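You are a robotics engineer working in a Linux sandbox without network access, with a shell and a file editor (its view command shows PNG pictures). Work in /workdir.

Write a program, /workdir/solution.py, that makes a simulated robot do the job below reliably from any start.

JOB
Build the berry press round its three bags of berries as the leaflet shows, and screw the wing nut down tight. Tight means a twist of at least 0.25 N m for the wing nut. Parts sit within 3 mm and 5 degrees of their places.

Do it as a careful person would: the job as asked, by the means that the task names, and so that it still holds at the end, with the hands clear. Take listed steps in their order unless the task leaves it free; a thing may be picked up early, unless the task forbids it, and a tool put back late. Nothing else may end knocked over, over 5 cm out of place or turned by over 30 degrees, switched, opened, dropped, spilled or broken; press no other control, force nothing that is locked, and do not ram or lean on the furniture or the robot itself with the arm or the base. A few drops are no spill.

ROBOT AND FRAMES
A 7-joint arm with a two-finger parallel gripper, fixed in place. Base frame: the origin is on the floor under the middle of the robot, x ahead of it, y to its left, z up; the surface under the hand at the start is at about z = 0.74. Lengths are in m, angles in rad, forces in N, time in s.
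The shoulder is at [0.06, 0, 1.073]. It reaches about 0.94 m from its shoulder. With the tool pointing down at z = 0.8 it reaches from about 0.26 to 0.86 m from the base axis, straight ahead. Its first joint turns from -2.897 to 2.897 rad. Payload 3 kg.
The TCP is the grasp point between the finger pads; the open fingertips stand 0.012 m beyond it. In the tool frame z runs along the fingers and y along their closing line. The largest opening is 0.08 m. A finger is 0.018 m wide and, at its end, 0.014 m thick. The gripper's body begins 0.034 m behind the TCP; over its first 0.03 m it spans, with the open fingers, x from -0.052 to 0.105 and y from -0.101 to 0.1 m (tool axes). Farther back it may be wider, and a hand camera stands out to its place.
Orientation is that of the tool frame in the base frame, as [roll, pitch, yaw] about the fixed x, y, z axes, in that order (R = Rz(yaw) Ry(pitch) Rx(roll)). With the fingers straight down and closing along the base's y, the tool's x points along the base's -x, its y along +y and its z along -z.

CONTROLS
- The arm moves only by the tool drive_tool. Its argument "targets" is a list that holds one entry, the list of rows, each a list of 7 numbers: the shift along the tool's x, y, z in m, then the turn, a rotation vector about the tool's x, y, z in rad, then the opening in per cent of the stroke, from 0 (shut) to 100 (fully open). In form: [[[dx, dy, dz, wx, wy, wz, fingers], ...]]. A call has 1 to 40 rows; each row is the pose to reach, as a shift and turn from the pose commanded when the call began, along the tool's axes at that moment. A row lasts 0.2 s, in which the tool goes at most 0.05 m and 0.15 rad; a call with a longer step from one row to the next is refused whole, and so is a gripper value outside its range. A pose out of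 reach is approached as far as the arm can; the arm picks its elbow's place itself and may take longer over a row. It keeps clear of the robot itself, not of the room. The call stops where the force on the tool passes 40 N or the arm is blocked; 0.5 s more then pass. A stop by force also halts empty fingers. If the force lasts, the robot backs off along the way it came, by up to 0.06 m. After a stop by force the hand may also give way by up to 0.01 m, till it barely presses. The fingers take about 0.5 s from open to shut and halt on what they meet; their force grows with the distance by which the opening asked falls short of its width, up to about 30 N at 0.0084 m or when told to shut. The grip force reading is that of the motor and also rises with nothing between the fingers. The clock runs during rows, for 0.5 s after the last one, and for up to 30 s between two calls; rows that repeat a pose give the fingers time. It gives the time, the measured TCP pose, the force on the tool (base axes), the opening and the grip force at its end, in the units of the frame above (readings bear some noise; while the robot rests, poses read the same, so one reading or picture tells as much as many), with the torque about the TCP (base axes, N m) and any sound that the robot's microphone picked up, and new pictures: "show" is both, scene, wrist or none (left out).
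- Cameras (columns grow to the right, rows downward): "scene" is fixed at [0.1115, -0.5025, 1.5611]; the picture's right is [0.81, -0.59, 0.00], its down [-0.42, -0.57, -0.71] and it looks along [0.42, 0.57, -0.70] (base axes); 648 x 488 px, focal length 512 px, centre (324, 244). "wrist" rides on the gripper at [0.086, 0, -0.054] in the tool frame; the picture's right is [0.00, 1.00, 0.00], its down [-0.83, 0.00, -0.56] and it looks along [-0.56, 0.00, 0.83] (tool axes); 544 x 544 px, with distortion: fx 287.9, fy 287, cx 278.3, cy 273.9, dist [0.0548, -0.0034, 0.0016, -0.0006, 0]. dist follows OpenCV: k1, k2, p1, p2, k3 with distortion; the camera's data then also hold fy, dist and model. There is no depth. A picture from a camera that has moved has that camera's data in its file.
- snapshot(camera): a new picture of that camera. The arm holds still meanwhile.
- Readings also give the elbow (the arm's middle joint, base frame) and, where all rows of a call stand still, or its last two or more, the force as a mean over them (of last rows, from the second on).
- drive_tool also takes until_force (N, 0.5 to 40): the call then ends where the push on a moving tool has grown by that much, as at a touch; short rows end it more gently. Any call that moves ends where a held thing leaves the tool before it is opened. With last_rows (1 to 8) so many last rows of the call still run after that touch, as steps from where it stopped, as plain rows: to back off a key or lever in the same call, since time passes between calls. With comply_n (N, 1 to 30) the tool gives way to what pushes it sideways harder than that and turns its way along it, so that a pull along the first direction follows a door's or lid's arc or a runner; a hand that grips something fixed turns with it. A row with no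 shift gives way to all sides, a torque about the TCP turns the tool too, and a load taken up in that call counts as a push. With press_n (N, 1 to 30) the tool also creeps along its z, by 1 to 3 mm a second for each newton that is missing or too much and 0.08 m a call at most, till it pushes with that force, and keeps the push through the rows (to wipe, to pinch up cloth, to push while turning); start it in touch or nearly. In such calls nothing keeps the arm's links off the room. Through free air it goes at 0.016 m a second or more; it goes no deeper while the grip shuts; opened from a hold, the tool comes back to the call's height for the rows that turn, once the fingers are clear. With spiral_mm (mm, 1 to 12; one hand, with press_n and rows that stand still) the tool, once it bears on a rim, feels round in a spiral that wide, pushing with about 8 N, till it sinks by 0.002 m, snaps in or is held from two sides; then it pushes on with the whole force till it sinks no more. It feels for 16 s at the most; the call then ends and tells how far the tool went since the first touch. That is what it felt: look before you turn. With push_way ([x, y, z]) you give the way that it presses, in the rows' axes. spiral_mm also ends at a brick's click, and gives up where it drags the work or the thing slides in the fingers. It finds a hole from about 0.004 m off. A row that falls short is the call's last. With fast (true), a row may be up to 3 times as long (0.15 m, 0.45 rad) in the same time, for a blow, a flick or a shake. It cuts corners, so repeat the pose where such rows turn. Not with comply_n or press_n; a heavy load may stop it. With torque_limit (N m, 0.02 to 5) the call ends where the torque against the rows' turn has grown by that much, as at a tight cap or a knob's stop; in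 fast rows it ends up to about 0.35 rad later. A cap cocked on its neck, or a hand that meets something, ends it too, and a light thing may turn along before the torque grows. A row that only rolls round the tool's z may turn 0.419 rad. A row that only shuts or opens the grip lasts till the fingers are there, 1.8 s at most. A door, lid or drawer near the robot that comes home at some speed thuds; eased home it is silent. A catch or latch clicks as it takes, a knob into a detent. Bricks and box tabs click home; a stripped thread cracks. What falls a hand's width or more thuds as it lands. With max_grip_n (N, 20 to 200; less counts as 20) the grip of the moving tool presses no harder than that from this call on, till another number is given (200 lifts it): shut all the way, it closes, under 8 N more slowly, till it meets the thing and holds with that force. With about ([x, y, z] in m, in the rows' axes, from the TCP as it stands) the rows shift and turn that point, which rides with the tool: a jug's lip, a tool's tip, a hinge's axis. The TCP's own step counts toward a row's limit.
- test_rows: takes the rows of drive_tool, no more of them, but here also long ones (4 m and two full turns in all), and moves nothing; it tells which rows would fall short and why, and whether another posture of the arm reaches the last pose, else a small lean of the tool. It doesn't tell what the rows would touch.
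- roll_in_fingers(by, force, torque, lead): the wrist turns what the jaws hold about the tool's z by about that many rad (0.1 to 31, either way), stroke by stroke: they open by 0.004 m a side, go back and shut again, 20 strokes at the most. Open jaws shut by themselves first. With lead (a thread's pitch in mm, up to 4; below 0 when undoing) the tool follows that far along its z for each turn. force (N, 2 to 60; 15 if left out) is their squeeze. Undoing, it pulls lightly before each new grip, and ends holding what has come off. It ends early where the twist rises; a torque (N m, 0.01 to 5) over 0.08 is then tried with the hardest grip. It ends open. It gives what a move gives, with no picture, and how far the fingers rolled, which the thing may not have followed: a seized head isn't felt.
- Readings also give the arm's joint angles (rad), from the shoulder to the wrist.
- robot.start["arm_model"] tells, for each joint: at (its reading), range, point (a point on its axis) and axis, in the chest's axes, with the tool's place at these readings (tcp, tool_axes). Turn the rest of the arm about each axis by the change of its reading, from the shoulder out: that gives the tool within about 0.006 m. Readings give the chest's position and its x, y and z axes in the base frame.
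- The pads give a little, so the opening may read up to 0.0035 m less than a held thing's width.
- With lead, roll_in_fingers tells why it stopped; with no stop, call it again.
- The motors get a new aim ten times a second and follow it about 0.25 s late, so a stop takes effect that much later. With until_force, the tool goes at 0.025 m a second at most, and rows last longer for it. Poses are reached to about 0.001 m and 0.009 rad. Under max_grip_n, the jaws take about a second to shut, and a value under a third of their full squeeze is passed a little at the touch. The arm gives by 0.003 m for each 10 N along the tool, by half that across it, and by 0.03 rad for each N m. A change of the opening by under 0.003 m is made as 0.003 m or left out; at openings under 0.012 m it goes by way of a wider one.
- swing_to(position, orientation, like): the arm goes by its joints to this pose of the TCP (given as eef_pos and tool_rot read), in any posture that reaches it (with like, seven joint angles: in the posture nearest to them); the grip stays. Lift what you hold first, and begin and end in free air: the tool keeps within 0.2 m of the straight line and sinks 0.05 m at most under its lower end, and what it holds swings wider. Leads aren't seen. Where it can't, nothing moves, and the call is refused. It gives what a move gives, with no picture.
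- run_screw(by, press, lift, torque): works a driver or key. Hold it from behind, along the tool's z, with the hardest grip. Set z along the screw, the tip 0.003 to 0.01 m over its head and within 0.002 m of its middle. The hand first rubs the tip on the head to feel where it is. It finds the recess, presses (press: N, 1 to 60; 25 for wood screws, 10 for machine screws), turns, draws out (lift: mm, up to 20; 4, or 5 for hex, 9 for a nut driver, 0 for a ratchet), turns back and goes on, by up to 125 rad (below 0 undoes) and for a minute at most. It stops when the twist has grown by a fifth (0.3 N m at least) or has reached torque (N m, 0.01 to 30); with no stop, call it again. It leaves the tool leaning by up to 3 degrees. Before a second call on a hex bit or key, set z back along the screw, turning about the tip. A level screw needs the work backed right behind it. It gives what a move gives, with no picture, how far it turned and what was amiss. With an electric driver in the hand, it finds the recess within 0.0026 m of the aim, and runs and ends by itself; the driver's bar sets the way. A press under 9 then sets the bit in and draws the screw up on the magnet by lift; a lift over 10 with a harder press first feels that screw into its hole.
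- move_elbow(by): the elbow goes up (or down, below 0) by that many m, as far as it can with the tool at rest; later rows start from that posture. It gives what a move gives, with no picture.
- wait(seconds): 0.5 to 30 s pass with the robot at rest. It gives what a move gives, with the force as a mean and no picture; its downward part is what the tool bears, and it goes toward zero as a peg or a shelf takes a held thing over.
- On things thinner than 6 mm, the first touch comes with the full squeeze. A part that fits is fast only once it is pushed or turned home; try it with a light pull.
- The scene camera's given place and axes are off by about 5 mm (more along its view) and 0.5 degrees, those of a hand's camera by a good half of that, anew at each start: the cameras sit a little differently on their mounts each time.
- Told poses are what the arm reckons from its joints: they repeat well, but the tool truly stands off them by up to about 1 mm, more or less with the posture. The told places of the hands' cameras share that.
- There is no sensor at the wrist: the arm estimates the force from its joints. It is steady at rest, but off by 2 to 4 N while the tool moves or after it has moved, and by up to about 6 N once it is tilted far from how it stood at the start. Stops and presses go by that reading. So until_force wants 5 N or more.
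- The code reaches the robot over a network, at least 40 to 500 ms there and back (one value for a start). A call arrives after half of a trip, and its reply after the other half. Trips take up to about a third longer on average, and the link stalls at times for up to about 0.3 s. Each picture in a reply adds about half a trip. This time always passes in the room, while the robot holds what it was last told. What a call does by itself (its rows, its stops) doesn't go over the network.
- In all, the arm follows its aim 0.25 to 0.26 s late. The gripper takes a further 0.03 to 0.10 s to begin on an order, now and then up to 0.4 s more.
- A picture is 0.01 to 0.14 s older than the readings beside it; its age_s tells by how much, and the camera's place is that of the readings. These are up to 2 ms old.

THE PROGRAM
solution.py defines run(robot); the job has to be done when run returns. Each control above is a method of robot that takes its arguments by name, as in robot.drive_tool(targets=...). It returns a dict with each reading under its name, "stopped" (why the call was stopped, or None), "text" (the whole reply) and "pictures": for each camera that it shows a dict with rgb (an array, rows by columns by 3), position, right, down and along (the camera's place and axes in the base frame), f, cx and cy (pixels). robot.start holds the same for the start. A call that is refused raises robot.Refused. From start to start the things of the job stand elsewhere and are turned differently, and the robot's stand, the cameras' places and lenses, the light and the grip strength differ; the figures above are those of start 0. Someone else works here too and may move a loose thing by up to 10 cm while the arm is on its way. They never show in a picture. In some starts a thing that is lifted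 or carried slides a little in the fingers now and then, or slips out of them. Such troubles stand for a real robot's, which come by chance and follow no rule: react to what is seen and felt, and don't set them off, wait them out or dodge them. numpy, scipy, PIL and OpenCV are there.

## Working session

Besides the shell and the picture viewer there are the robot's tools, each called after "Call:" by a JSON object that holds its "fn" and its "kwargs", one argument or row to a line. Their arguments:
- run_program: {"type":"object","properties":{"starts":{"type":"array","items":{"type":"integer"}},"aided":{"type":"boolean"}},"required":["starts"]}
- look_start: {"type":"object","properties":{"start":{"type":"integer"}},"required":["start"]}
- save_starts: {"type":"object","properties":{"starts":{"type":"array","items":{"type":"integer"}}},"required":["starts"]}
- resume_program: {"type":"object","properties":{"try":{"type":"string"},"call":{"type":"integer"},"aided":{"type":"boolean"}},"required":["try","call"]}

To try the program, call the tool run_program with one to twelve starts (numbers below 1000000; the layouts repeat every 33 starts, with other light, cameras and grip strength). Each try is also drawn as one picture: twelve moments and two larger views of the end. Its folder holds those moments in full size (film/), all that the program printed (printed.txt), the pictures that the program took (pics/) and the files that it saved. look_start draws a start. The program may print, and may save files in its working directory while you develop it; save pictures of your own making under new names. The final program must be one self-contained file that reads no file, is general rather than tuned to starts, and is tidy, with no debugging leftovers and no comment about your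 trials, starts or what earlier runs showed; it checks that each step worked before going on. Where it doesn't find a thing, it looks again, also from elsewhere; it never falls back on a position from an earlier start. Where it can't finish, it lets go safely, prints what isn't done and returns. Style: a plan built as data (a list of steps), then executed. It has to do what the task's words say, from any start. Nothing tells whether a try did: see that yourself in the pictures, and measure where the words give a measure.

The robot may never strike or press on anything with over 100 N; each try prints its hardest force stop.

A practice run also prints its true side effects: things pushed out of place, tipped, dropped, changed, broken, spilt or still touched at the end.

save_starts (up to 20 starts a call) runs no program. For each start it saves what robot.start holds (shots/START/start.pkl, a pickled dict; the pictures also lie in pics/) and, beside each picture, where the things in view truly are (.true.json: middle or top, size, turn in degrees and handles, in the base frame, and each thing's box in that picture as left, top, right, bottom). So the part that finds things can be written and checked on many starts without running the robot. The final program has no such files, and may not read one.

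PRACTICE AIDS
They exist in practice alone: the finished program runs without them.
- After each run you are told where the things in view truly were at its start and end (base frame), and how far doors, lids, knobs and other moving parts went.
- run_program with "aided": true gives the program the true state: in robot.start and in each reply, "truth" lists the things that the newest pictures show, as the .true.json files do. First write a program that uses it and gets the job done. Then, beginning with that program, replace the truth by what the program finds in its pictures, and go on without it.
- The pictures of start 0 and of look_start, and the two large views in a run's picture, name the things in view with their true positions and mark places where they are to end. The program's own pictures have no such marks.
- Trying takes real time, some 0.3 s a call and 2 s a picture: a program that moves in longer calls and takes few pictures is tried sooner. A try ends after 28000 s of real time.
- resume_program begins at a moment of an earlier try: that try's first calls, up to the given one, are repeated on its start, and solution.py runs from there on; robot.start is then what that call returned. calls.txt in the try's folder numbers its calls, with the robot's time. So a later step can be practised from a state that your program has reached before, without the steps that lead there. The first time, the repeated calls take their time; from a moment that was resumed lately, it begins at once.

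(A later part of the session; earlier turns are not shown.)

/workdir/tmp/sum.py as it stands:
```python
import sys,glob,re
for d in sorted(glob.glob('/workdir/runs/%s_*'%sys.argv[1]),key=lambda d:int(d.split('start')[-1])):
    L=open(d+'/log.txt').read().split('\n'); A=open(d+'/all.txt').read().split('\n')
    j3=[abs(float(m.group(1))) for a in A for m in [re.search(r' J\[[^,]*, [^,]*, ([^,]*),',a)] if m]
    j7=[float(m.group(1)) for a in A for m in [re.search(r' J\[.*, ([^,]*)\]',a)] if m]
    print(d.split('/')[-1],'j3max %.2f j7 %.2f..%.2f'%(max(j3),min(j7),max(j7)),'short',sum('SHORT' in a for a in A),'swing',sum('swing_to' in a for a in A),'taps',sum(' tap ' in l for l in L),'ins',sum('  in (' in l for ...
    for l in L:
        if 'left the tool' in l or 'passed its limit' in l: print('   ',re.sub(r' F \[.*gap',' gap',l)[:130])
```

Call:
{"fn": "run_program", "kwargs": {
  "starts": [125,126,127,128,129,130,131,132,133,134,135,136]
}}

```text
start 125: the program ran to its end; ended at 749 s after 435 calls; force stops 0; side effects: none; picture: runs/040_start125/film.png
truly, at the start (base frame, m): berry press pan middle [0.569, 0.116, 0.837], turned -93.0 degrees; muslin berry bag middle [0.683, 0.482, 0.783], turned -92.0 degrees; muslin berry bag middle [0.68, 0.392, 0.783], turned -92.0 degrees; muslin berry bag middle [0.678, 0.302, 0.783], turned -92.0 degrees; press stave middle [0.503, 0.497, 0.801], turned -92.0 degrees; press stave middle [0.501, 0.447, 0.801], turned -92.0 degrees; press stave middle [0.5, 0.397, 0.801], turned -92.0 degrees; press stave middle [0.499, 0.347, 0.801], turned -92.0 degrees; press stave middle [0.497, 0.297, 0.801], turned -92.0 degrees; press stave middle [0.588, 0.495, 0.801], turned -92.0 degrees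; press stave middle [0.586, 0.445, 0.801], turned -92.0 degrees; press stave middle [0.585, 0.395, 0.801], turned -92.0 degrees; press stave middle [0.584, 0.345, 0.801], turned -92.0 degrees; press stave middle [0.582, 0.295, 0.801], turned -92.0 degrees; basket hoop middle [0.658, -0.148, 0.754], turned -86.0 degrees; pressing board middle [0.498, -0.141, 0.758], turned -86.0 degrees
truly, at the end (base frame, m): berry press pan middle [0.569, 0.116, 0.837], turned -93.0 degrees; muslin berry bag middle [0.565, 0.085, 0.815], turned 36.0 degrees; muslin berry bag middle [0.619, 0.113, 0.815], turned -14.0 degrees; muslin berry bag middle [0.568, 0.146, 0.815], turned -34.0 degrees; press stave middle [0.609, 0.18, 0.833], turned -111.0 degrees; press stave middle [0.654, 0.111, 0.833], turned -3.0 degrees; press stave middle [0.559, 0.05, 0.833], turned -111.0 degrees; press stave middle [0.526, 0.077, 0.833], turned -147.0 degrees; press stave middle [0.514, 0.118, 0.833], turned 177.0 degrees; press stave middle [0.532, 0.157, 0.834], turned -39.0 degrees; press stave middle [0.566, 0.182, 0.834], turned -75.0 degrees; press stave middle [0.643, 0.152, 0.833], turned -147.0 degrees; press stave middle [0.639, 0.071, 0.833], turned -39.0 degrees; press stave middle [0.602, 0.047, 0.833], turned -75.0 degrees; basket hoop middle [0.585, 0.113, 0.884], turned -89.0 degrees; pressing board middle [0.584, 0.115, 0.868], turned -93.0 degrees
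[435 749s] !! The press is built and the wing nut is tight.
cpu 54

start 126: the program ran to its end; ended at 1135 s after 529 calls; force stops 0; side effects: none; picture: runs/040_start126/film.png
truly, at the start (base frame, m): berry press pan middle [0.604, 0.121, 0.837], turned -90.0 degrees; muslin berry bag middle [0.741, 0.499, 0.783], turned -89.0 degrees; muslin berry bag middle [0.743, 0.409, 0.783], turned -89.0 degrees; muslin berry bag middle [0.745, 0.319, 0.783], turned -89.0 degrees; press stave middle [0.561, 0.505, 0.801], turned -89.0 degrees; press stave middle [0.562, 0.455, 0.801], turned -89.0 degrees; press stave middle [0.563, 0.405, 0.801], turned -89.0 degrees; press stave middle [0.564, 0.355, 0.801], turned -89.0 degrees; press stave middle [0.566, 0.305, 0.801], turned -89.0 degrees; press stave middle [0.646, 0.507, 0.801], turned -89.0 degrees; press stave middle [0.647, 0.457, 0.801], turned -89.0 degrees; press stave middle [0.648, 0.407, 0.801], turned -89.0 degrees; press stave middle [0.649, 0.357, 0.801], turned -89.0 degrees; press stave middle [0.651, 0.307, 0.801], turned -89.0 degrees; basket hoop middle [0.679, -0.207, 0.754], turned -96.0 degrees; pressing board middle [0.522, -0.173, 0.758], turned -96.0 degrees
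truly, at the end (base frame, m): berry press pan middle [0.604, 0.121, 0.837], turned -90.0 degrees; muslin berry bag middle [0.602, 0.091, 0.815], turned -28.0 degrees; muslin berry bag middle [0.654, 0.121, 0.815], turned 146.0 degrees; press stave middle [0.689, 0.121, 0.833], turned 180.0 degrees; press stave middle [0.676, 0.08, 0.833], turned -36.0 degrees; press stave middle [0.598, 0.054, 0.833], turned -108.0 degrees; press stave middle [0.563, 0.08, 0.833], turned -144.0 degrees; press stave middle [0.549, 0.121, 0.833], turned -180.0 degrees; press stave middle [0.597, 0.188, 0.833], turned -72.0 degrees; press stave middle [0.641, 0.187, 0.833], turned -108.0 degrees; press stave middle [0.676, 0.162, 0.833], turned -144.0 degrees; press stave middle [0.565, 0.161, 0.834], turned -36.0 degrees; press stave middle [0.641, 0.055, 0.833], turned -72.0 degrees; basket hoop middle [0.62, 0.12, 0.884], turned -98.0 degrees; pressing board middle [0.62, 0.12, 0.868], turned -90.0 degrees; pressing block middle [0.62, 0.121, 0.897], turned -96.0 degrees
[176 386s] !! stand stave 6 in its socket: the stave slipped out of the fingers
[180 392s] !! stand stave 6 in its socket: the stave is not where it was seen
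[529 1134s] !! The press is built and the wing nut is tight.
cpu 124

start 127: the program ran to its end; ended at 935 s after 466 calls; force stops 0; side effects: none; picture: runs/040_start127/film.png
truly, at the start (base frame, m): berry press pan middle [0.617, 0.149, 0.837], turned -88.0 degrees; muslin berry bag middle [0.726, 0.574, 0.783], turned -82.0 degrees; muslin berry bag middle [0.738, 0.485, 0.783], turned -82.0 degrees; muslin berry bag middle [0.75, 0.396, 0.783], turned -82.0 degrees; press stave middle [0.546, 0.56, 0.801], turned -82.0 degrees; press stave middle [0.553, 0.51, 0.801], turned -82.0 degrees; press stave middle [0.56, 0.461, 0.801], turned -82.0 degrees; press stave middle [0.566, 0.411, 0.801], turned -82.0 degrees; press stave middle [0.573, 0.362, 0.801], turned -82.0 degrees; press stave middle [0.631, 0.571, 0.801], turned -82.0 degrees; press stave middle [0.637, 0.522, 0.801], turned -82.0 degrees; press stave middle [0.644, 0.472, 0.801], turned -82.0 degrees; press stave middle [0.651, 0.423, 0.801], turned -82.0 degrees; press stave middle [0.657, 0.373, 0.801], turned -82.0 degrees; basket hoop middle [0.707, -0.133, 0.754], turned -95.0 degrees; pressing board middle [0.549, -0.104, 0.758], turned -95.0 degrees
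truly, at the end (base frame, m): berry press pan middle [0.617, 0.149, 0.837], turned -88.0 degrees; muslin berry bag middle [0.615, 0.119, 0.815], turned -22.0 degrees; muslin berry bag middle [0.614, 0.179, 0.815], turned 69.0 degrees; press stave middle [0.688, 0.192, 0.833], turned -143.0 degrees; press stave middle [0.69, 0.11, 0.833], turned -35.0 degrees; press stave middle [0.612, 0.082, 0.833], turned -106.0 degrees; press stave middle [0.577, 0.106, 0.833], turned -142.0 degrees; press stave middle [0.562, 0.147, 0.833], turned -178.0 degrees; press stave middle [0.576, 0.187, 0.834], turned -34.0 degrees; press stave middle [0.609, 0.215, 0.833], turned -70.0 degrees; press stave middle [0.652, 0.216, 0.833], turned -107.0 degrees; press stave middle [0.701, 0.151, 0.833], turned 2.0 degrees; press stave middle [0.655, 0.084, 0.833], turned -70.0 degrees; basket hoop middle [0.632, 0.148, 0.884], turned -93.0 degrees; pressing board middle [0.632, 0.149, 0.868], turned -88.0 degrees; pressing block middle [0.632, 0.149, 0.897], turned -93.0 degrees
[466 934s] !! The press is built and the wing nut is tight.
cpu 68

start 128: the program ran to its end; ended at 881 s after 466 calls; force stops 0; side effects: none; picture: runs/040_start128/film.png
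truly, at the start (base frame, m): berry press pan middle [0.59, 0.122, 0.837], turned -90.0 degrees; muslin berry bag middle [0.682, 0.512, 0.783], turned -86.0 degrees; muslin berry bag middle [0.688, 0.422, 0.783], turned -86.0 degrees; muslin berry bag middle [0.694, 0.332, 0.783], turned -86.0 degrees; press stave middle [0.502, 0.51, 0.801], turned -86.0 degrees; press stave middle [0.505, 0.46, 0.801], turned -86.0 degrees; press stave middle [0.508, 0.411, 0.801], turned -86.0 degrees; press stave middle [0.511, 0.361, 0.801], turned -86.0 degrees; press stave middle [0.515, 0.311, 0.801], turned -86.0 degrees; press stave middle [0.586, 0.516, 0.801], turned -86.0 degrees; press stave middle [0.59, 0.466, 0.801], turned -86.0 degrees; press stave middle [0.593, 0.416, 0.801], turned -86.0 degrees; press stave middle [0.596, 0.366, 0.801], turned -86.0 degrees; press stave middle [0.599, 0.316, 0.801], turned -86.0 degrees; basket hoop middle [0.647, -0.186, 0.754], turned -96.0 degrees; pressing board middle [0.493, -0.141, 0.758], turned -96.0 degrees
truly, at the end (base frame, m): berry press pan middle [0.59, 0.122, 0.837], turned -90.0 degrees; muslin berry bag middle [0.588, 0.093, 0.815], turned 4.0 degrees; muslin berry bag middle [0.587, 0.153, 0.815], turned -26.0 degrees; press stave middle [0.661, 0.163, 0.833], turned -144.0 degrees; press stave middle [0.66, 0.083, 0.834], turned -36.0 degrees; press stave middle [0.584, 0.055, 0.833], turned -108.0 degrees; press stave middle [0.549, 0.081, 0.833], turned -144.0 degrees; press stave middle [0.535, 0.122, 0.833], turned -180.0 degrees; press stave middle [0.548, 0.163, 0.833], turned -36.0 degrees; press stave middle [0.583, 0.189, 0.833], turned -71.0 degrees; press stave middle [0.626, 0.189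, 0.833], turned -108.0 degrees; press stave middle [0.675, 0.123, 0.833], turned 0.0 degrees; press stave middle [0.627, 0.056, 0.833], turned -72.0 degrees; basket hoop middle [0.604, 0.122, 0.884], turned -99.0 degrees; pressing board middle [0.606, 0.122, 0.868], turned -90.0 degrees; pressing block middle [0.605, 0.122, 0.897], turned -101.0 degrees
[466 881s] !! The press is built and the wing nut is tight.
cpu 53

start 129: the program ran to its end; ended at 891 s after 477 calls; force stops 0; side effects: none; picture: runs/040_start129/film.png
truly, at the start (base frame, m): berry press pan middle [0.603, 0.106, 0.837], turned 177.0 degrees; muslin berry bag middle [0.68, 0.516, 0.783], turned -83.0 degrees; muslin berry bag middle [0.691, 0.427, 0.783], turned -83.0 degrees; muslin berry bag middle [0.703, 0.338, 0.783], turned -83.0 degrees; press stave middle [0.5, 0.504, 0.801], turned -83.0 degrees; press stave middle [0.506, 0.454, 0.801], turned -83.0 degrees; press stave middle [0.513, 0.404, 0.801], turned -83.0 degrees; press stave middle [0.519, 0.355, 0.801], turned -83.0 degrees; press stave middle [0.525, 0.305, 0.801], turned -83.0 degrees; press stave middle [0.584, 0.514, 0.801], turned -83.0 degrees; press stave middle [0.591, 0.465, 0.801], turned -83.0 degrees; press stave middle [0.597, 0.415, 0.801], turned -83.0 degrees; press stave middle [0.603, 0.366, 0.801], turned -83.0 degrees; press stave middle [0.61, 0.316, 0.801], turned -83.0 degrees; basket hoop middle [0.655, -0.188, 0.754], turned -92.0 degrees; pressing board middle [0.496, -0.165, 0.758], turned -92.0 degrees
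truly, at the end (base frame, m): berry press pan middle [0.642, 0.139, 0.837], turned 179.0 degrees; muslin berry bag middle [0.611, 0.14, 0.815], turned -74.0 degrees; muslin berry bag middle [0.642, 0.09, 0.815], turned 36.0 degrees; muslin berry bag middle [0.672, 0.141, 0.815], turned -23.0 degrees; press stave middle [0.682, 0.067, 0.833], turned -55.0 degrees; press stave middle [0.602, 0.069, 0.834], turned -127.0 degrees; press stave middle [0.575, 0.146, 0.833], turned -19.0 degrees; press stave middle [0.601, 0.181, 0.833], turned -54.0 degrees; press stave middle [0.643, 0.194, 0.833], turned -91.0 degrees; press stave middle [0.683, 0.18, 0.833], turned -126.0 degrees; press stave middle [0.708, 0.145, 0.833], turned -163.0 degrees; press stave middle [0.708, 0.102, 0.833], turned -18.0 degrees; press stave middle [0.641, 0.054, 0.833], turned -91.0 degrees; press stave middle [0.575, 0.103, 0.833], turned -163.0 degrees; basket hoop middle [0.642, 0.125, 0.884], turned -89.0 degrees; pressing board middle [0.642, 0.125, 0.868], turned -1.0 degrees
[260 484s] !! stand stave 10 in its socket: the stave slipped out of the fingers
[477 891s] !! The press is built and the wing nut is tight.
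cpu 56

start 130: the program ran to its end; ended at 1314 s after 524 calls; force stops 1, the hardest at 40 N; side effects: none; picture: runs/040_start130/film.png
truly, at the start (base frame, m): berry press pan middle [0.594, 0.152, 0.837], turned -91.0 degrees; muslin berry bag middle [0.704, 0.54, 0.783], turned -94.0 degrees; muslin berry bag middle [0.698, 0.451, 0.783], turned -94.0 degrees; muslin berry bag middle [0.691, 0.361, 0.783], turned -94.0 degrees; press stave middle [0.525, 0.563, 0.801], turned -94.0 degrees; press stave middle [0.522, 0.513, 0.801], turned -94.0 degrees; press stave middle [0.518, 0.463, 0.801], turned -94.0 degrees; press stave middle [0.515, 0.414, 0.801], turned -94.0 degrees; press stave middle [0.511, 0.364, 0.801], turned -94.0 degrees; press stave middle [0.61, 0.557, 0.801], turned -94.0 degrees; press stave middle [0.606, 0.507, 0.801], turned -94.0 degrees; press stave middle [0.603, 0.457, 0.801], turned -94.0 degrees; press stave middle [0.599, 0.408, 0.801], turned -94.0 degrees; press stave middle [0.596, 0.358, 0.801], turned -94.0 degrees; basket hoop middle [0.621, -0.095, 0.754], turned -87.0 degrees; pressing board middle [0.46, -0.087, 0.758], turned -87.0 degrees
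truly, at the end (base frame, m): berry press pan middle [0.594, 0.152, 0.837], turned -91.0 degrees; muslin berry bag middle [0.644, 0.152, 0.815], turned 155.0 degrees; muslin berry bag middle [0.592, 0.183, 0.815], turned -34.0 degrees; press stave middle [0.632, 0.218, 0.833], turned -109.0 degrees; press stave middle [0.679, 0.151, 0.833], turned -1.0 degrees; press stave middle [0.63, 0.085, 0.833], turned 107.0 degrees; press stave middle [0.552, 0.112, 0.834], turned -144.0 degrees; press stave middle [0.54, 0.152, 0.834], turned 180.0 degrees; press stave middle [0.555, 0.192, 0.834], turned 143.0 degrees; press stave middle [0.588, 0.219, 0.834], turned -73.0 degrees; press stave middle [0.666, 0.193, 0.833], turned -145.0 degrees; press stave middle [0.664, 0.111, 0.834], turned -37.0 degrees; press stave middle [0.586, 0.086, 0.833], turned -108.0 degrees; basket hoop middle [0.611, 0.152, 0.884], turned -85.0 degrees; pressing board middle [0.608, 0.152, 0.868], turned -90.0 degrees; pressing block middle [0.609, 0.151, 0.897], turned -89.0 degrees
[444 1029s] !! put the washer on the block: the hand cannot get at the washer
[466 1082s] !! put the washer on the block: the hand cannot get at the washer
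[488 1166s] !! put the washer on the block: no washer is to be seen
[498 1226s] !! put the washer on the block: the hand cannot get at the washer
[523 1312s] !! put the washer on the block: the arm was stopped: stopped in row 5: the force on the tool passed its limit at 40 N (the readings are from after the stop); 
[524 1314s] !! Not done: put the washer on the block; start the wing nut on the spindle; screw the wing nut down tight; leave the other tray where it stood
cpu 305

start 131: the program ran to its end; ended at 975 s after 488 calls; force stops 0; side effects: none; picture: runs/040_start131/film.png
truly, at the start (base frame, m): berry press pan middle [0.575, 0.19, 0.837], turned -90.0 degrees; muslin berry bag middle [0.689, 0.559, 0.783], turned -87.0 degrees; muslin berry bag middle [0.693, 0.469, 0.783], turned -87.0 degrees; muslin berry bag middle [0.697, 0.379, 0.783], turned -87.0 degrees; press stave middle [0.508, 0.56, 0.801], turned -87.0 degrees; press stave middle [0.511, 0.51, 0.801], turned -87.0 degrees; press stave middle [0.513, 0.46, 0.801], turned -87.0 degrees; press stave middle [0.516, 0.41, 0.801], turned -87.0 degrees; press stave middle [0.518, 0.36, 0.801], turned -87.0 degrees; press stave middle [0.593, 0.564, 0.801], turned -87.0 degrees; press stave middle [0.596, 0.514, 0.801], turned -87.0 degrees; press stave middle [0.598, 0.464, 0.801], turned -87.0 degrees; press stave middle [0.601, 0.415, 0.801], turned -87.0 degrees; press stave middle [0.603, 0.365, 0.801], turned -87.0 degrees; basket hoop middle [0.626, -0.126, 0.754], turned -93.0 degrees; pressing board middle [0.467, -0.101, 0.758], turned -93.0 degrees
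truly, at the end (base frame, m): berry press pan middle [0.575, 0.19, 0.837], turned -90.0 degrees; muslin berry bag middle [0.573, 0.16, 0.815], turned -107.0 degrees; muslin berry bag middle [0.573, 0.219, 0.815], turned 33.0 degrees; press stave middle [0.612, 0.256, 0.833], turned -108.0 degrees; press stave middle [0.66, 0.19, 0.833], turned 0.0 degrees; press stave middle [0.569, 0.123, 0.833], turned -108.0 degrees; press stave middle [0.534, 0.148, 0.833], turned -144.0 degrees; press stave middle [0.52, 0.19, 0.833], turned 180.0 degrees; press stave middle [0.534, 0.231, 0.833], turned -36.0 degrees; press stave middle [0.569, 0.256, 0.833], turned -72.0 degrees; press stave middle [0.647, 0.231, 0.833], turned -144.0 degrees; press stave middle [0.647, 0.149, 0.833], turned -36.0 degrees; press stave middle [0.613, 0.124, 0.833], turned -72.0 degrees; basket hoop middle [0.591, 0.189, 0.883], turned -92.0 degrees; pressing board middle [0.591, 0.191, 0.868], turned -89.0 degrees; pressing block middle [0.591, 0.191, 0.897], turned -91.0 degrees
[488 975s] !! The press is built and the wing nut is tight.
cpu 53

start 132: the program ran to its end; ended at 821 s after 471 calls; force stops 0; side effects: none; picture: runs/040_start132/film.png
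truly, at the start (base frame, m): berry press pan middle [0.601, 0.091, 0.837], turned -85.0 degrees; muslin berry bag middle [0.737, 0.487, 0.783], turned -95.0 degrees; muslin berry bag middle [0.729, 0.397, 0.783], turned -95.0 degrees; muslin berry bag middle [0.722, 0.307, 0.783], turned -95.0 degrees; press stave middle [0.558, 0.511, 0.801], turned -95.0 degrees; press stave middle [0.554, 0.461, 0.801], turned -95.0 degrees; press stave middle [0.55, 0.411, 0.801], turned -95.0 degrees; press stave middle [0.546, 0.361, 0.801], turned -95.0 degrees; press stave middle [0.542, 0.312, 0.801], turned -95.0 degrees; press stave middle [0.643, 0.504, 0.801], turned -95.0 degrees; press stave middle [0.639, 0.454, 0.801], turned -95.0 degrees; press stave middle [0.635, 0.404, 0.801], turned -95.0 degrees; press stave middle [0.631, 0.355, 0.801], turned -95.0 degrees; press stave middle [0.627, 0.305, 0.801], turned -95.0 degrees; basket hoop middle [0.694, -0.197, 0.754], turned -91.0 degrees; pressing board middle [0.534, -0.179, 0.758], turned -91.0 degrees
truly, at the end (base frame, m): berry press pan middle [0.601, 0.091, 0.837], turned -85.0 degrees; muslin berry bag middle [0.597, 0.12, 0.815], turned 21.0 degrees; press stave middle [0.632, 0.16, 0.833], turned -103.0 degrees; press stave middle [0.686, 0.098, 0.833], turned -175.0 degrees; press stave middle [0.6, 0.024, 0.833], turned -103.0 degrees; press stave middle [0.563, 0.046, 0.833], turned -139.0 degrees; press stave middle [0.547, 0.086, 0.833], turned -175.0 degrees; press stave middle [0.557, 0.128, 0.833], turned -31.0 degrees; press stave middle [0.589, 0.156, 0.833], turned -67.0 degrees; press stave middle [0.669, 0.138, 0.833], turned -139.0 degrees; press stave middle [0.674, 0.057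, 0.834], turned -31.0 degrees; press stave middle [0.643, 0.028, 0.833], turned 113.0 degrees; basket hoop middle [0.615, 0.091, 0.884], turned -95.0 degrees; pressing board middle [0.617, 0.093, 0.868], turned -86.0 degrees; pressing block middle [0.617, 0.093, 0.897], turned -85.0 degrees; thrust washer middle [0.616, 0.092, 0.915], turned -86.0 degrees
[471 821s] !! The press is built and the wing nut is tight.
cpu 55

start 133: the program ran to its end; ended at 793 s after 446 calls; force stops 0; side effects: none; picture: runs/040_start133/film.png
truly, at the start (base frame, m): berry press pan middle [0.526, 0.17, 0.837], turned 98.0 degrees; muslin berry bag middle [0.699, 0.552, 0.783], turned -89.0 degrees; muslin berry bag middle [0.7, 0.462, 0.783], turned -89.0 degrees; muslin berry bag middle [0.702, 0.372, 0.783], turned -89.0 degrees; press stave middle [0.519, 0.56, 0.801], turned -89.0 degrees; press stave middle [0.52, 0.51, 0.801], turned -89.0 degrees; press stave middle [0.52, 0.46, 0.801], turned -89.0 degrees; press stave middle [0.521, 0.41, 0.801], turned -89.0 degrees; press stave middle [0.522, 0.36, 0.801], turned -89.0 degrees; press stave middle [0.604, 0.561, 0.801], turned -89.0 degrees; press stave middle [0.605, 0.511, 0.801], turned -89.0 degrees; press stave middle [0.605, 0.461, 0.801], turned -89.0 degrees; press stave middle [0.606, 0.411, 0.801], turned -89.0 degrees; press stave middle [0.607, 0.361, 0.801], turned -89.0 degrees; basket hoop middle [0.648, -0.102, 0.754], turned -88.0 degrees; pressing board middle [0.487, -0.091, 0.758], turned -88.0 degrees
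truly, at the end (base frame, m): berry press pan middle [0.526, 0.17, 0.837], turned 98.0 degrees; muslin berry bag middle [0.478, 0.162, 0.815], turned -81.0 degrees; press stave middle [0.5, 0.099, 0.833], turned -100.0 degrees; press stave middle [0.442, 0.158, 0.833], turned 8.0 degrees; press stave middle [0.524, 0.236, 0.833], turned -100.0 degrees; press stave middle [0.562, 0.216, 0.833], turned -136.0 degrees; press stave middle [0.581, 0.177, 0.833], turned -172.0 degrees; press stave middle [0.574, 0.135, 0.833], turned 152.0 degrees; press stave middle [0.542, 0.105, 0.833], turned 116.0 degrees; press stave middle [0.461, 0.119, 0.833], turned -136.0 degrees; press stave middle [0.452, 0.2, 0.834], turned -28.0 degrees; press stave middle [0.481, 0.231, 0.833], turned -64.0 degrees; basket hoop middle [0.513, 0.168, 0.884], turned -92.0 degrees; pressing board middle [0.511, 0.168, 0.868], turned -83.0 degrees; pressing block middle [0.512, 0.169, 0.897], turned -91.0 degrees; thrust washer middle [0.512, 0.168, 0.915], turned -90.0 degrees
[446 793s] !! The press is built and the wing nut is tight.
cpu 53

start 134: the program ran to its end; ended at 922 s after 494 calls; force stops 0; side effects: none; picture: runs/040_start134/film.png
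truly, at the start (base frame, m): berry press pan middle [0.595, 0.222, 0.837], turned -98.0 degrees; muslin berry bag middle [0.682, 0.624, 0.783], turned -84.0 degrees; muslin berry bag middle [0.691, 0.534, 0.783], turned -84.0 degrees; muslin berry bag middle [0.7, 0.444, 0.783], turned -84.0 degrees; press stave middle [0.502, 0.615, 0.801], turned -84.0 degrees; press stave middle [0.507, 0.566, 0.801], turned -84.0 degrees; press stave middle [0.512, 0.516, 0.801], turned -84.0 degrees; press stave middle [0.517, 0.466, 0.801], turned -84.0 degrees; press stave middle [0.522, 0.416, 0.801], turned -84.0 degrees; press stave middle [0.586, 0.624, 0.801], turned -84.0 degrees; press stave middle [0.591, 0.574, 0.801], turned -84.0 degrees; press stave middle [0.596, 0.524, 0.801], turned -84.0 degrees; press stave middle [0.601, 0.475, 0.801], turned -84.0 degrees; press stave middle [0.606, 0.425, 0.801], turned -84.0 degrees; basket hoop middle [0.651, -0.103, 0.754], turned -99.0 degrees; pressing board middle [0.496, -0.061, 0.758], turned -99.0 degrees
truly, at the end (base frame, m): berry press pan middle [0.595, 0.222, 0.837], turned -98.0 degrees; muslin berry bag middle [0.588, 0.191, 0.815], turned -110.0 degrees; muslin berry bag middle [0.597, 0.252, 0.815], turned 29.0 degrees; press stave middle [0.64, 0.283, 0.833], turned -115.0 degrees; press stave middle [0.679, 0.211, 0.833], turned -8.0 degrees; press stave middle [0.58, 0.157, 0.833], turned -116.0 degrees; press stave middle [0.549, 0.186, 0.833], turned -152.0 degrees; press stave middle [0.541, 0.23, 0.833], turned -7.0 degrees; press stave middle [0.561, 0.267, 0.834], turned 136.0 degrees; press stave middle [0.598, 0.289, 0.833], turned -79.0 degrees; press stave middle [0.672, 0.253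, 0.833], turned -152.0 degrees; press stave middle [0.661, 0.172, 0.833], turned -43.0 degrees; press stave middle [0.623, 0.151, 0.833], turned -79.0 degrees; basket hoop middle [0.61, 0.221, 0.884], turned -97.0 degrees; pressing board middle [0.61, 0.221, 0.868], turned -97.0 degrees; pressing block middle [0.611, 0.221, 0.897], turned -96.0 degrees
[113 247s] !! stand stave 2 in its socket: the stave slipped out of the fingers
[494 922s] !! The press is built and the wing nut is tight.
cpu 71

start 135: the program ran to its end; ended at 884 s after 488 calls; force stops 0; side effects: none; picture: runs/040_start135/film.png
truly, at the start (base frame, m): berry press pan middle [0.598, 0.248, 0.837], turned 70.0 degrees; muslin berry bag middle [0.67, 0.66, 0.783], turned -85.0 degrees; muslin berry bag middle [0.678, 0.57, 0.783], turned -85.0 degrees; muslin berry bag middle [0.686, 0.481, 0.783], turned -85.0 degrees; press stave middle [0.49, 0.654, 0.801], turned -85.0 degrees; press stave middle [0.495, 0.604, 0.801], turned -85.0 degrees; press stave middle [0.499, 0.554, 0.801], turned -85.0 degrees; press stave middle [0.503, 0.504, 0.801], turned -85.0 degrees; press stave middle [0.508, 0.455, 0.801], turned -85.0 degrees; press stave middle [0.575, 0.661, 0.801], turned -85.0 degrees; press stave middle [0.579, 0.612, 0.801], turned -85.0 degrees; press stave middle [0.584, 0.562, 0.801], turned -85.0 degrees; press stave middle [0.588, 0.512, 0.801], turned -85.0 degrees; press stave middle [0.593, 0.462, 0.801], turned -85.0 degrees; basket hoop middle [0.63, -0.027, 0.754], turned -93.0 degrees; pressing board middle [0.471, -0.003, 0.758], turned -93.0 degrees
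truly, at the end (base frame, m): berry press pan middle [0.598, 0.248, 0.837], turned 70.0 degrees; press stave middle [0.542, 0.198, 0.833], turned -128.0 degrees; press stave middle [0.518, 0.277, 0.833], turned -20.0 degrees; press stave middle [0.587, 0.324, 0.833], turned -92.0 degrees; press stave middle [0.651, 0.273, 0.833], turned -164.0 degrees; press stave middle [0.65, 0.23, 0.833], turned -20.0 degrees; press stave middle [0.623, 0.196, 0.833], turned 124.0 degrees; press stave middle [0.582, 0.183, 0.833], turned -92.0 degrees; press stave middle [0.517, 0.234, 0.833], turned -164.0 degrees; press stave middle [0.545, 0.311, 0.833], turned -56.0 degrees; press stave middle [0.627, 0.309, 0.833], turned -128.0 degrees; basket hoop middle [0.584, 0.253, 0.883], turned -92.0 degrees; pressing board middle [0.584, 0.254, 0.868], turned -109.0 degrees; pressing block middle [0.585, 0.254, 0.897], turned -93.0 degrees; thrust washer middle [0.584, 0.253, 0.915], turned -92.0 degrees; wing nut middle [0.584, 0.253, 0.934], turned -52.0 degrees
[488 884s] !! The press is built and the wing nut is tight.
cpu 68

start 136: the program ran to its end; ended at 1344 s after 545 calls; force stops 0; side effects: none; picture: runs/040_start136/film.png
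truly, at the start (base frame, m): berry press pan middle [0.585, 0.15, 0.837], turned -97.0 degrees; muslin berry bag middle [0.688, 0.556, 0.783], turned -85.0 degrees; muslin berry bag middle [0.695, 0.466, 0.783], turned -85.0 degrees; muslin berry bag middle [0.702, 0.376, 0.783], turned -85.0 degrees; press stave middle [0.508, 0.551, 0.801], turned -85.0 degrees; press stave middle [0.512, 0.501, 0.801], turned -85.0 degrees; press stave middle [0.516, 0.452, 0.801], turned -85.0 degrees; press stave middle [0.52, 0.402, 0.801], turned -85.0 degrees; press stave middle [0.524, 0.352, 0.801], turned -85.0 degrees; press stave middle [0.593, 0.558, 0.801], turned -85.0 degrees; press stave middle [0.597, 0.508, 0.801], turned -85.0 degrees; press stave middle [0.601, 0.458, 0.801], turned -85.0 degrees; press stave middle [0.605, 0.408, 0.801], turned -85.0 degrees; press stave middle [0.609, 0.359, 0.801], turned -85.0 degrees; basket hoop middle [0.638, -0.118, 0.754], turned -94.0 degrees; pressing board middle [0.48, -0.09, 0.758], turned -94.0 degrees
truly, at the end (base frame, m): berry press pan middle [0.585, 0.15, 0.837], turned -97.0 degrees; muslin berry bag middle [0.635, 0.144, 0.815], turned 113.0 degrees; muslin berry bag middle [0.587, 0.18, 0.815], turned 38.0 degrees; press stave middle [0.629, 0.212, 0.833], turned -115.0 degrees; press stave middle [0.652, 0.101, 0.833], turned -43.0 degrees; press stave middle [0.571, 0.085, 0.833], turned -115.0 degrees; press stave middle [0.539, 0.114, 0.833], turned -152.0 degrees; press stave middle [0.531, 0.157, 0.833], turned -7.0 degrees; press stave middle [0.551, 0.194, 0.834], turned -43.0 degrees; press stave middle [0.587, 0.217, 0.833], turned -79.0 degrees; press stave middle [0.661, 0.182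, 0.833], turned -151.0 degrees; press stave middle [0.67, 0.14, 0.833], turned -6.0 degrees; press stave middle [0.614, 0.08, 0.833], turned -79.0 degrees; basket hoop middle [0.601, 0.148, 0.884], turned -91.0 degrees; pressing board middle [0.601, 0.149, 0.868], turned -97.0 degrees; pressing block middle [0.601, 0.149, 0.897], turned -90.0 degrees
[454 1021s] !! start the wing nut on the spindle: no nut is to be seen
[476 1097s] !! start the wing nut on the spindle: no nut is to be seen
[498 1172s] !! start the wing nut on the spindle: no nut is to be seen
[520 1246s] !! start the wing nut on the spindle: no nut is to be seen
[544 1321s] !! start the wing nut on the spindle: no nut is to be seen
[545 1344s] !! Not done: start the wing nut on the spindle; screw the wing nut down tight; leave the other tray where it stood
cpu 303
```

```bash
cd /workdir; ls dev tmp | head -100; python tmp/sum.py 040; wc -l dev/p*.py
```

```text
dev:
ba.py
dbg.py
e1.py
e10.py
e11.py
e12.py
e2.py
e3.py
e4.py
e5.py
e6.py
e7.py
e8.py
e9.py
ed.py
geo.py
lib0.py
lib1.py
mk.sh
p1_geo.py
p2_shapes.py
p3_view.py
p4_find.py
p5_arm.py
p6_job.py
res.py
tools.py

tmp:
b1.py
b2.py
b3.py
base.py
bench.py
c1.py
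c2.py
c3.py
c4.py
c5.py
c6.py
c7.py
cal1.py
com.py
d1.py
d2.py
dev_032
dev_037
drop.py
dump.py
dump2.py
f1.py
f2.py
f3.py
f_030_start31_259.png
f_030_start31_271.png
f_030_start31_323.png
f_030_start31_347.png
f_031_start31_261.png
f_032_start102_225.png
f_032_start105_150.png
f_032_start108_240.png
f_032_start110_119.png
f_036_start31_259.png
f_037_start119_253.png
f_037_start119_324.png
f_037_start119_352.png
f_037_start119_470.png
f_037_start122_225.png
fl.sh
g1.py
g2.py
h1.png
h2.png
h4.png
h5.png
h6.png
h7.png
hoop_cs.png
hoop_ds.png
i1.py
ik.py
ik2.py
l1.py
l2.py
lg.sh
m.png
m1.png
m2.png
mc.py
mc2.py
mont.py
mount0.npy
mounts.pkl
n_030_start31_281.png
n_030_start31_357.png
n_031_start31_271.png
n_031_start31_306.png
n_036_start31_269.png
n_036_start31_306.png
040_start125 j3max 0.50 j7 -2.96..1.53 short 0 swing 0 taps 0 ins 18 held 20 stock 1
040_start126 j3max 0.72 j7 -3.10..1.44 short 0 swing 0 taps 0 ins 18 held 20 stock 2
    [176 385s]   stop {} [0.6492, 0.3565, 0.9927] gap 0.0 stopped in row 3: the held thing left the tool; the commanded pose is now th
040_start127 j3max 0.89 j7 -3.17..1.38 short 0 swing 0 taps 0 ins 18 held 18 stock 2
040_start128 j3max 0.41 j7 -2.97..1.51 short 0 swing 0 taps 8 ins 18 held 18 stock 1
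040_start129 j3max 1.13 j7 -3.03..1.52 short 0 swing 1 taps 0 ins 18 held 22 stock 1
    [260 482s]   stop {} [0.5839, 0.5146, 0.8861] gap 0.0 stopped in row 3: the held thing left the tool; the commanded pose is now th
040_start130 j3max 1.02 j7 -3.03..1.86 short 0 swing 2 taps 0 ins 16 held 16 stock 16
    [208 428s]   stop {} [0.5259, 0.5618, 0.8864] gap 0.0 stopped in row 3: the held thing left the tool; the commanded pose is now th
    [300 603s]   stop {} [0.4644, -0.0473, 0.9171] gap 0.0 stopped in row 5: the held thing left the tool; the commanded pose is now t
    [374 787s]   stop {} [0.5495, -0.2393, 0.7872] gap 0.0 stopped in row 3: the held thing left the tool; the commanded pose is now t
    [523 1310s]   stop {} [0.8166, 0.0222, 0.8944] gap 0.058 stopped in row 5: the force on the tool passed its limit at 40 N (the rea
    [523 1312s] !! put the washer on the block: the arm was stopped: stopped in row 5: the force on the tool passed its limit at 40 N 
040_start131 j3max 0.65 j7 -3.29..1.49 short 0 swing 0 taps 4 ins 18 held 18 stock 1
040_start132 j3max 0.53 j7 -2.98..1.57 short 0 swing 0 taps 6 ins 18 held 21 stock 1
040_start133 j3max 0.64 j7 -3.01..1.76 short 0 swing 0 taps 6 ins 18 held 18 stock 1
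040_start134 j3max 0.93 j7 -3.22..1.47 short 0 swing 0 taps 0 ins 18 held 21 stock 2
    [113 246s]   stop {} [0.4788, 0.4624, 0.8859] gap 0.0 stopped in row 3: the held thing left the tool; the commanded pose is now th
040_start135 j3max 0.93 j7 -3.12..1.86 short 0 swing 1 taps 7 ins 18 held 19 stock 2
040_start136 j3max 1.14 j7 -3.20..1.48 short 0 swing 3 taps 3 ins 17 held 18 stock 18
    [360 729s]   stop {} [0.4665, -0.2274, 0.9061] gap 0.0 stopped in row 4: the held thing left the tool; the commanded pose is now t
   98 dev/p1_geo.py
  178 dev/p2_shapes.py
  159 dev/p3_view.py
  149 dev/p4_find.py
  160 dev/p5_arm.py
  842 dev/p6_job.py
 1586 total
```

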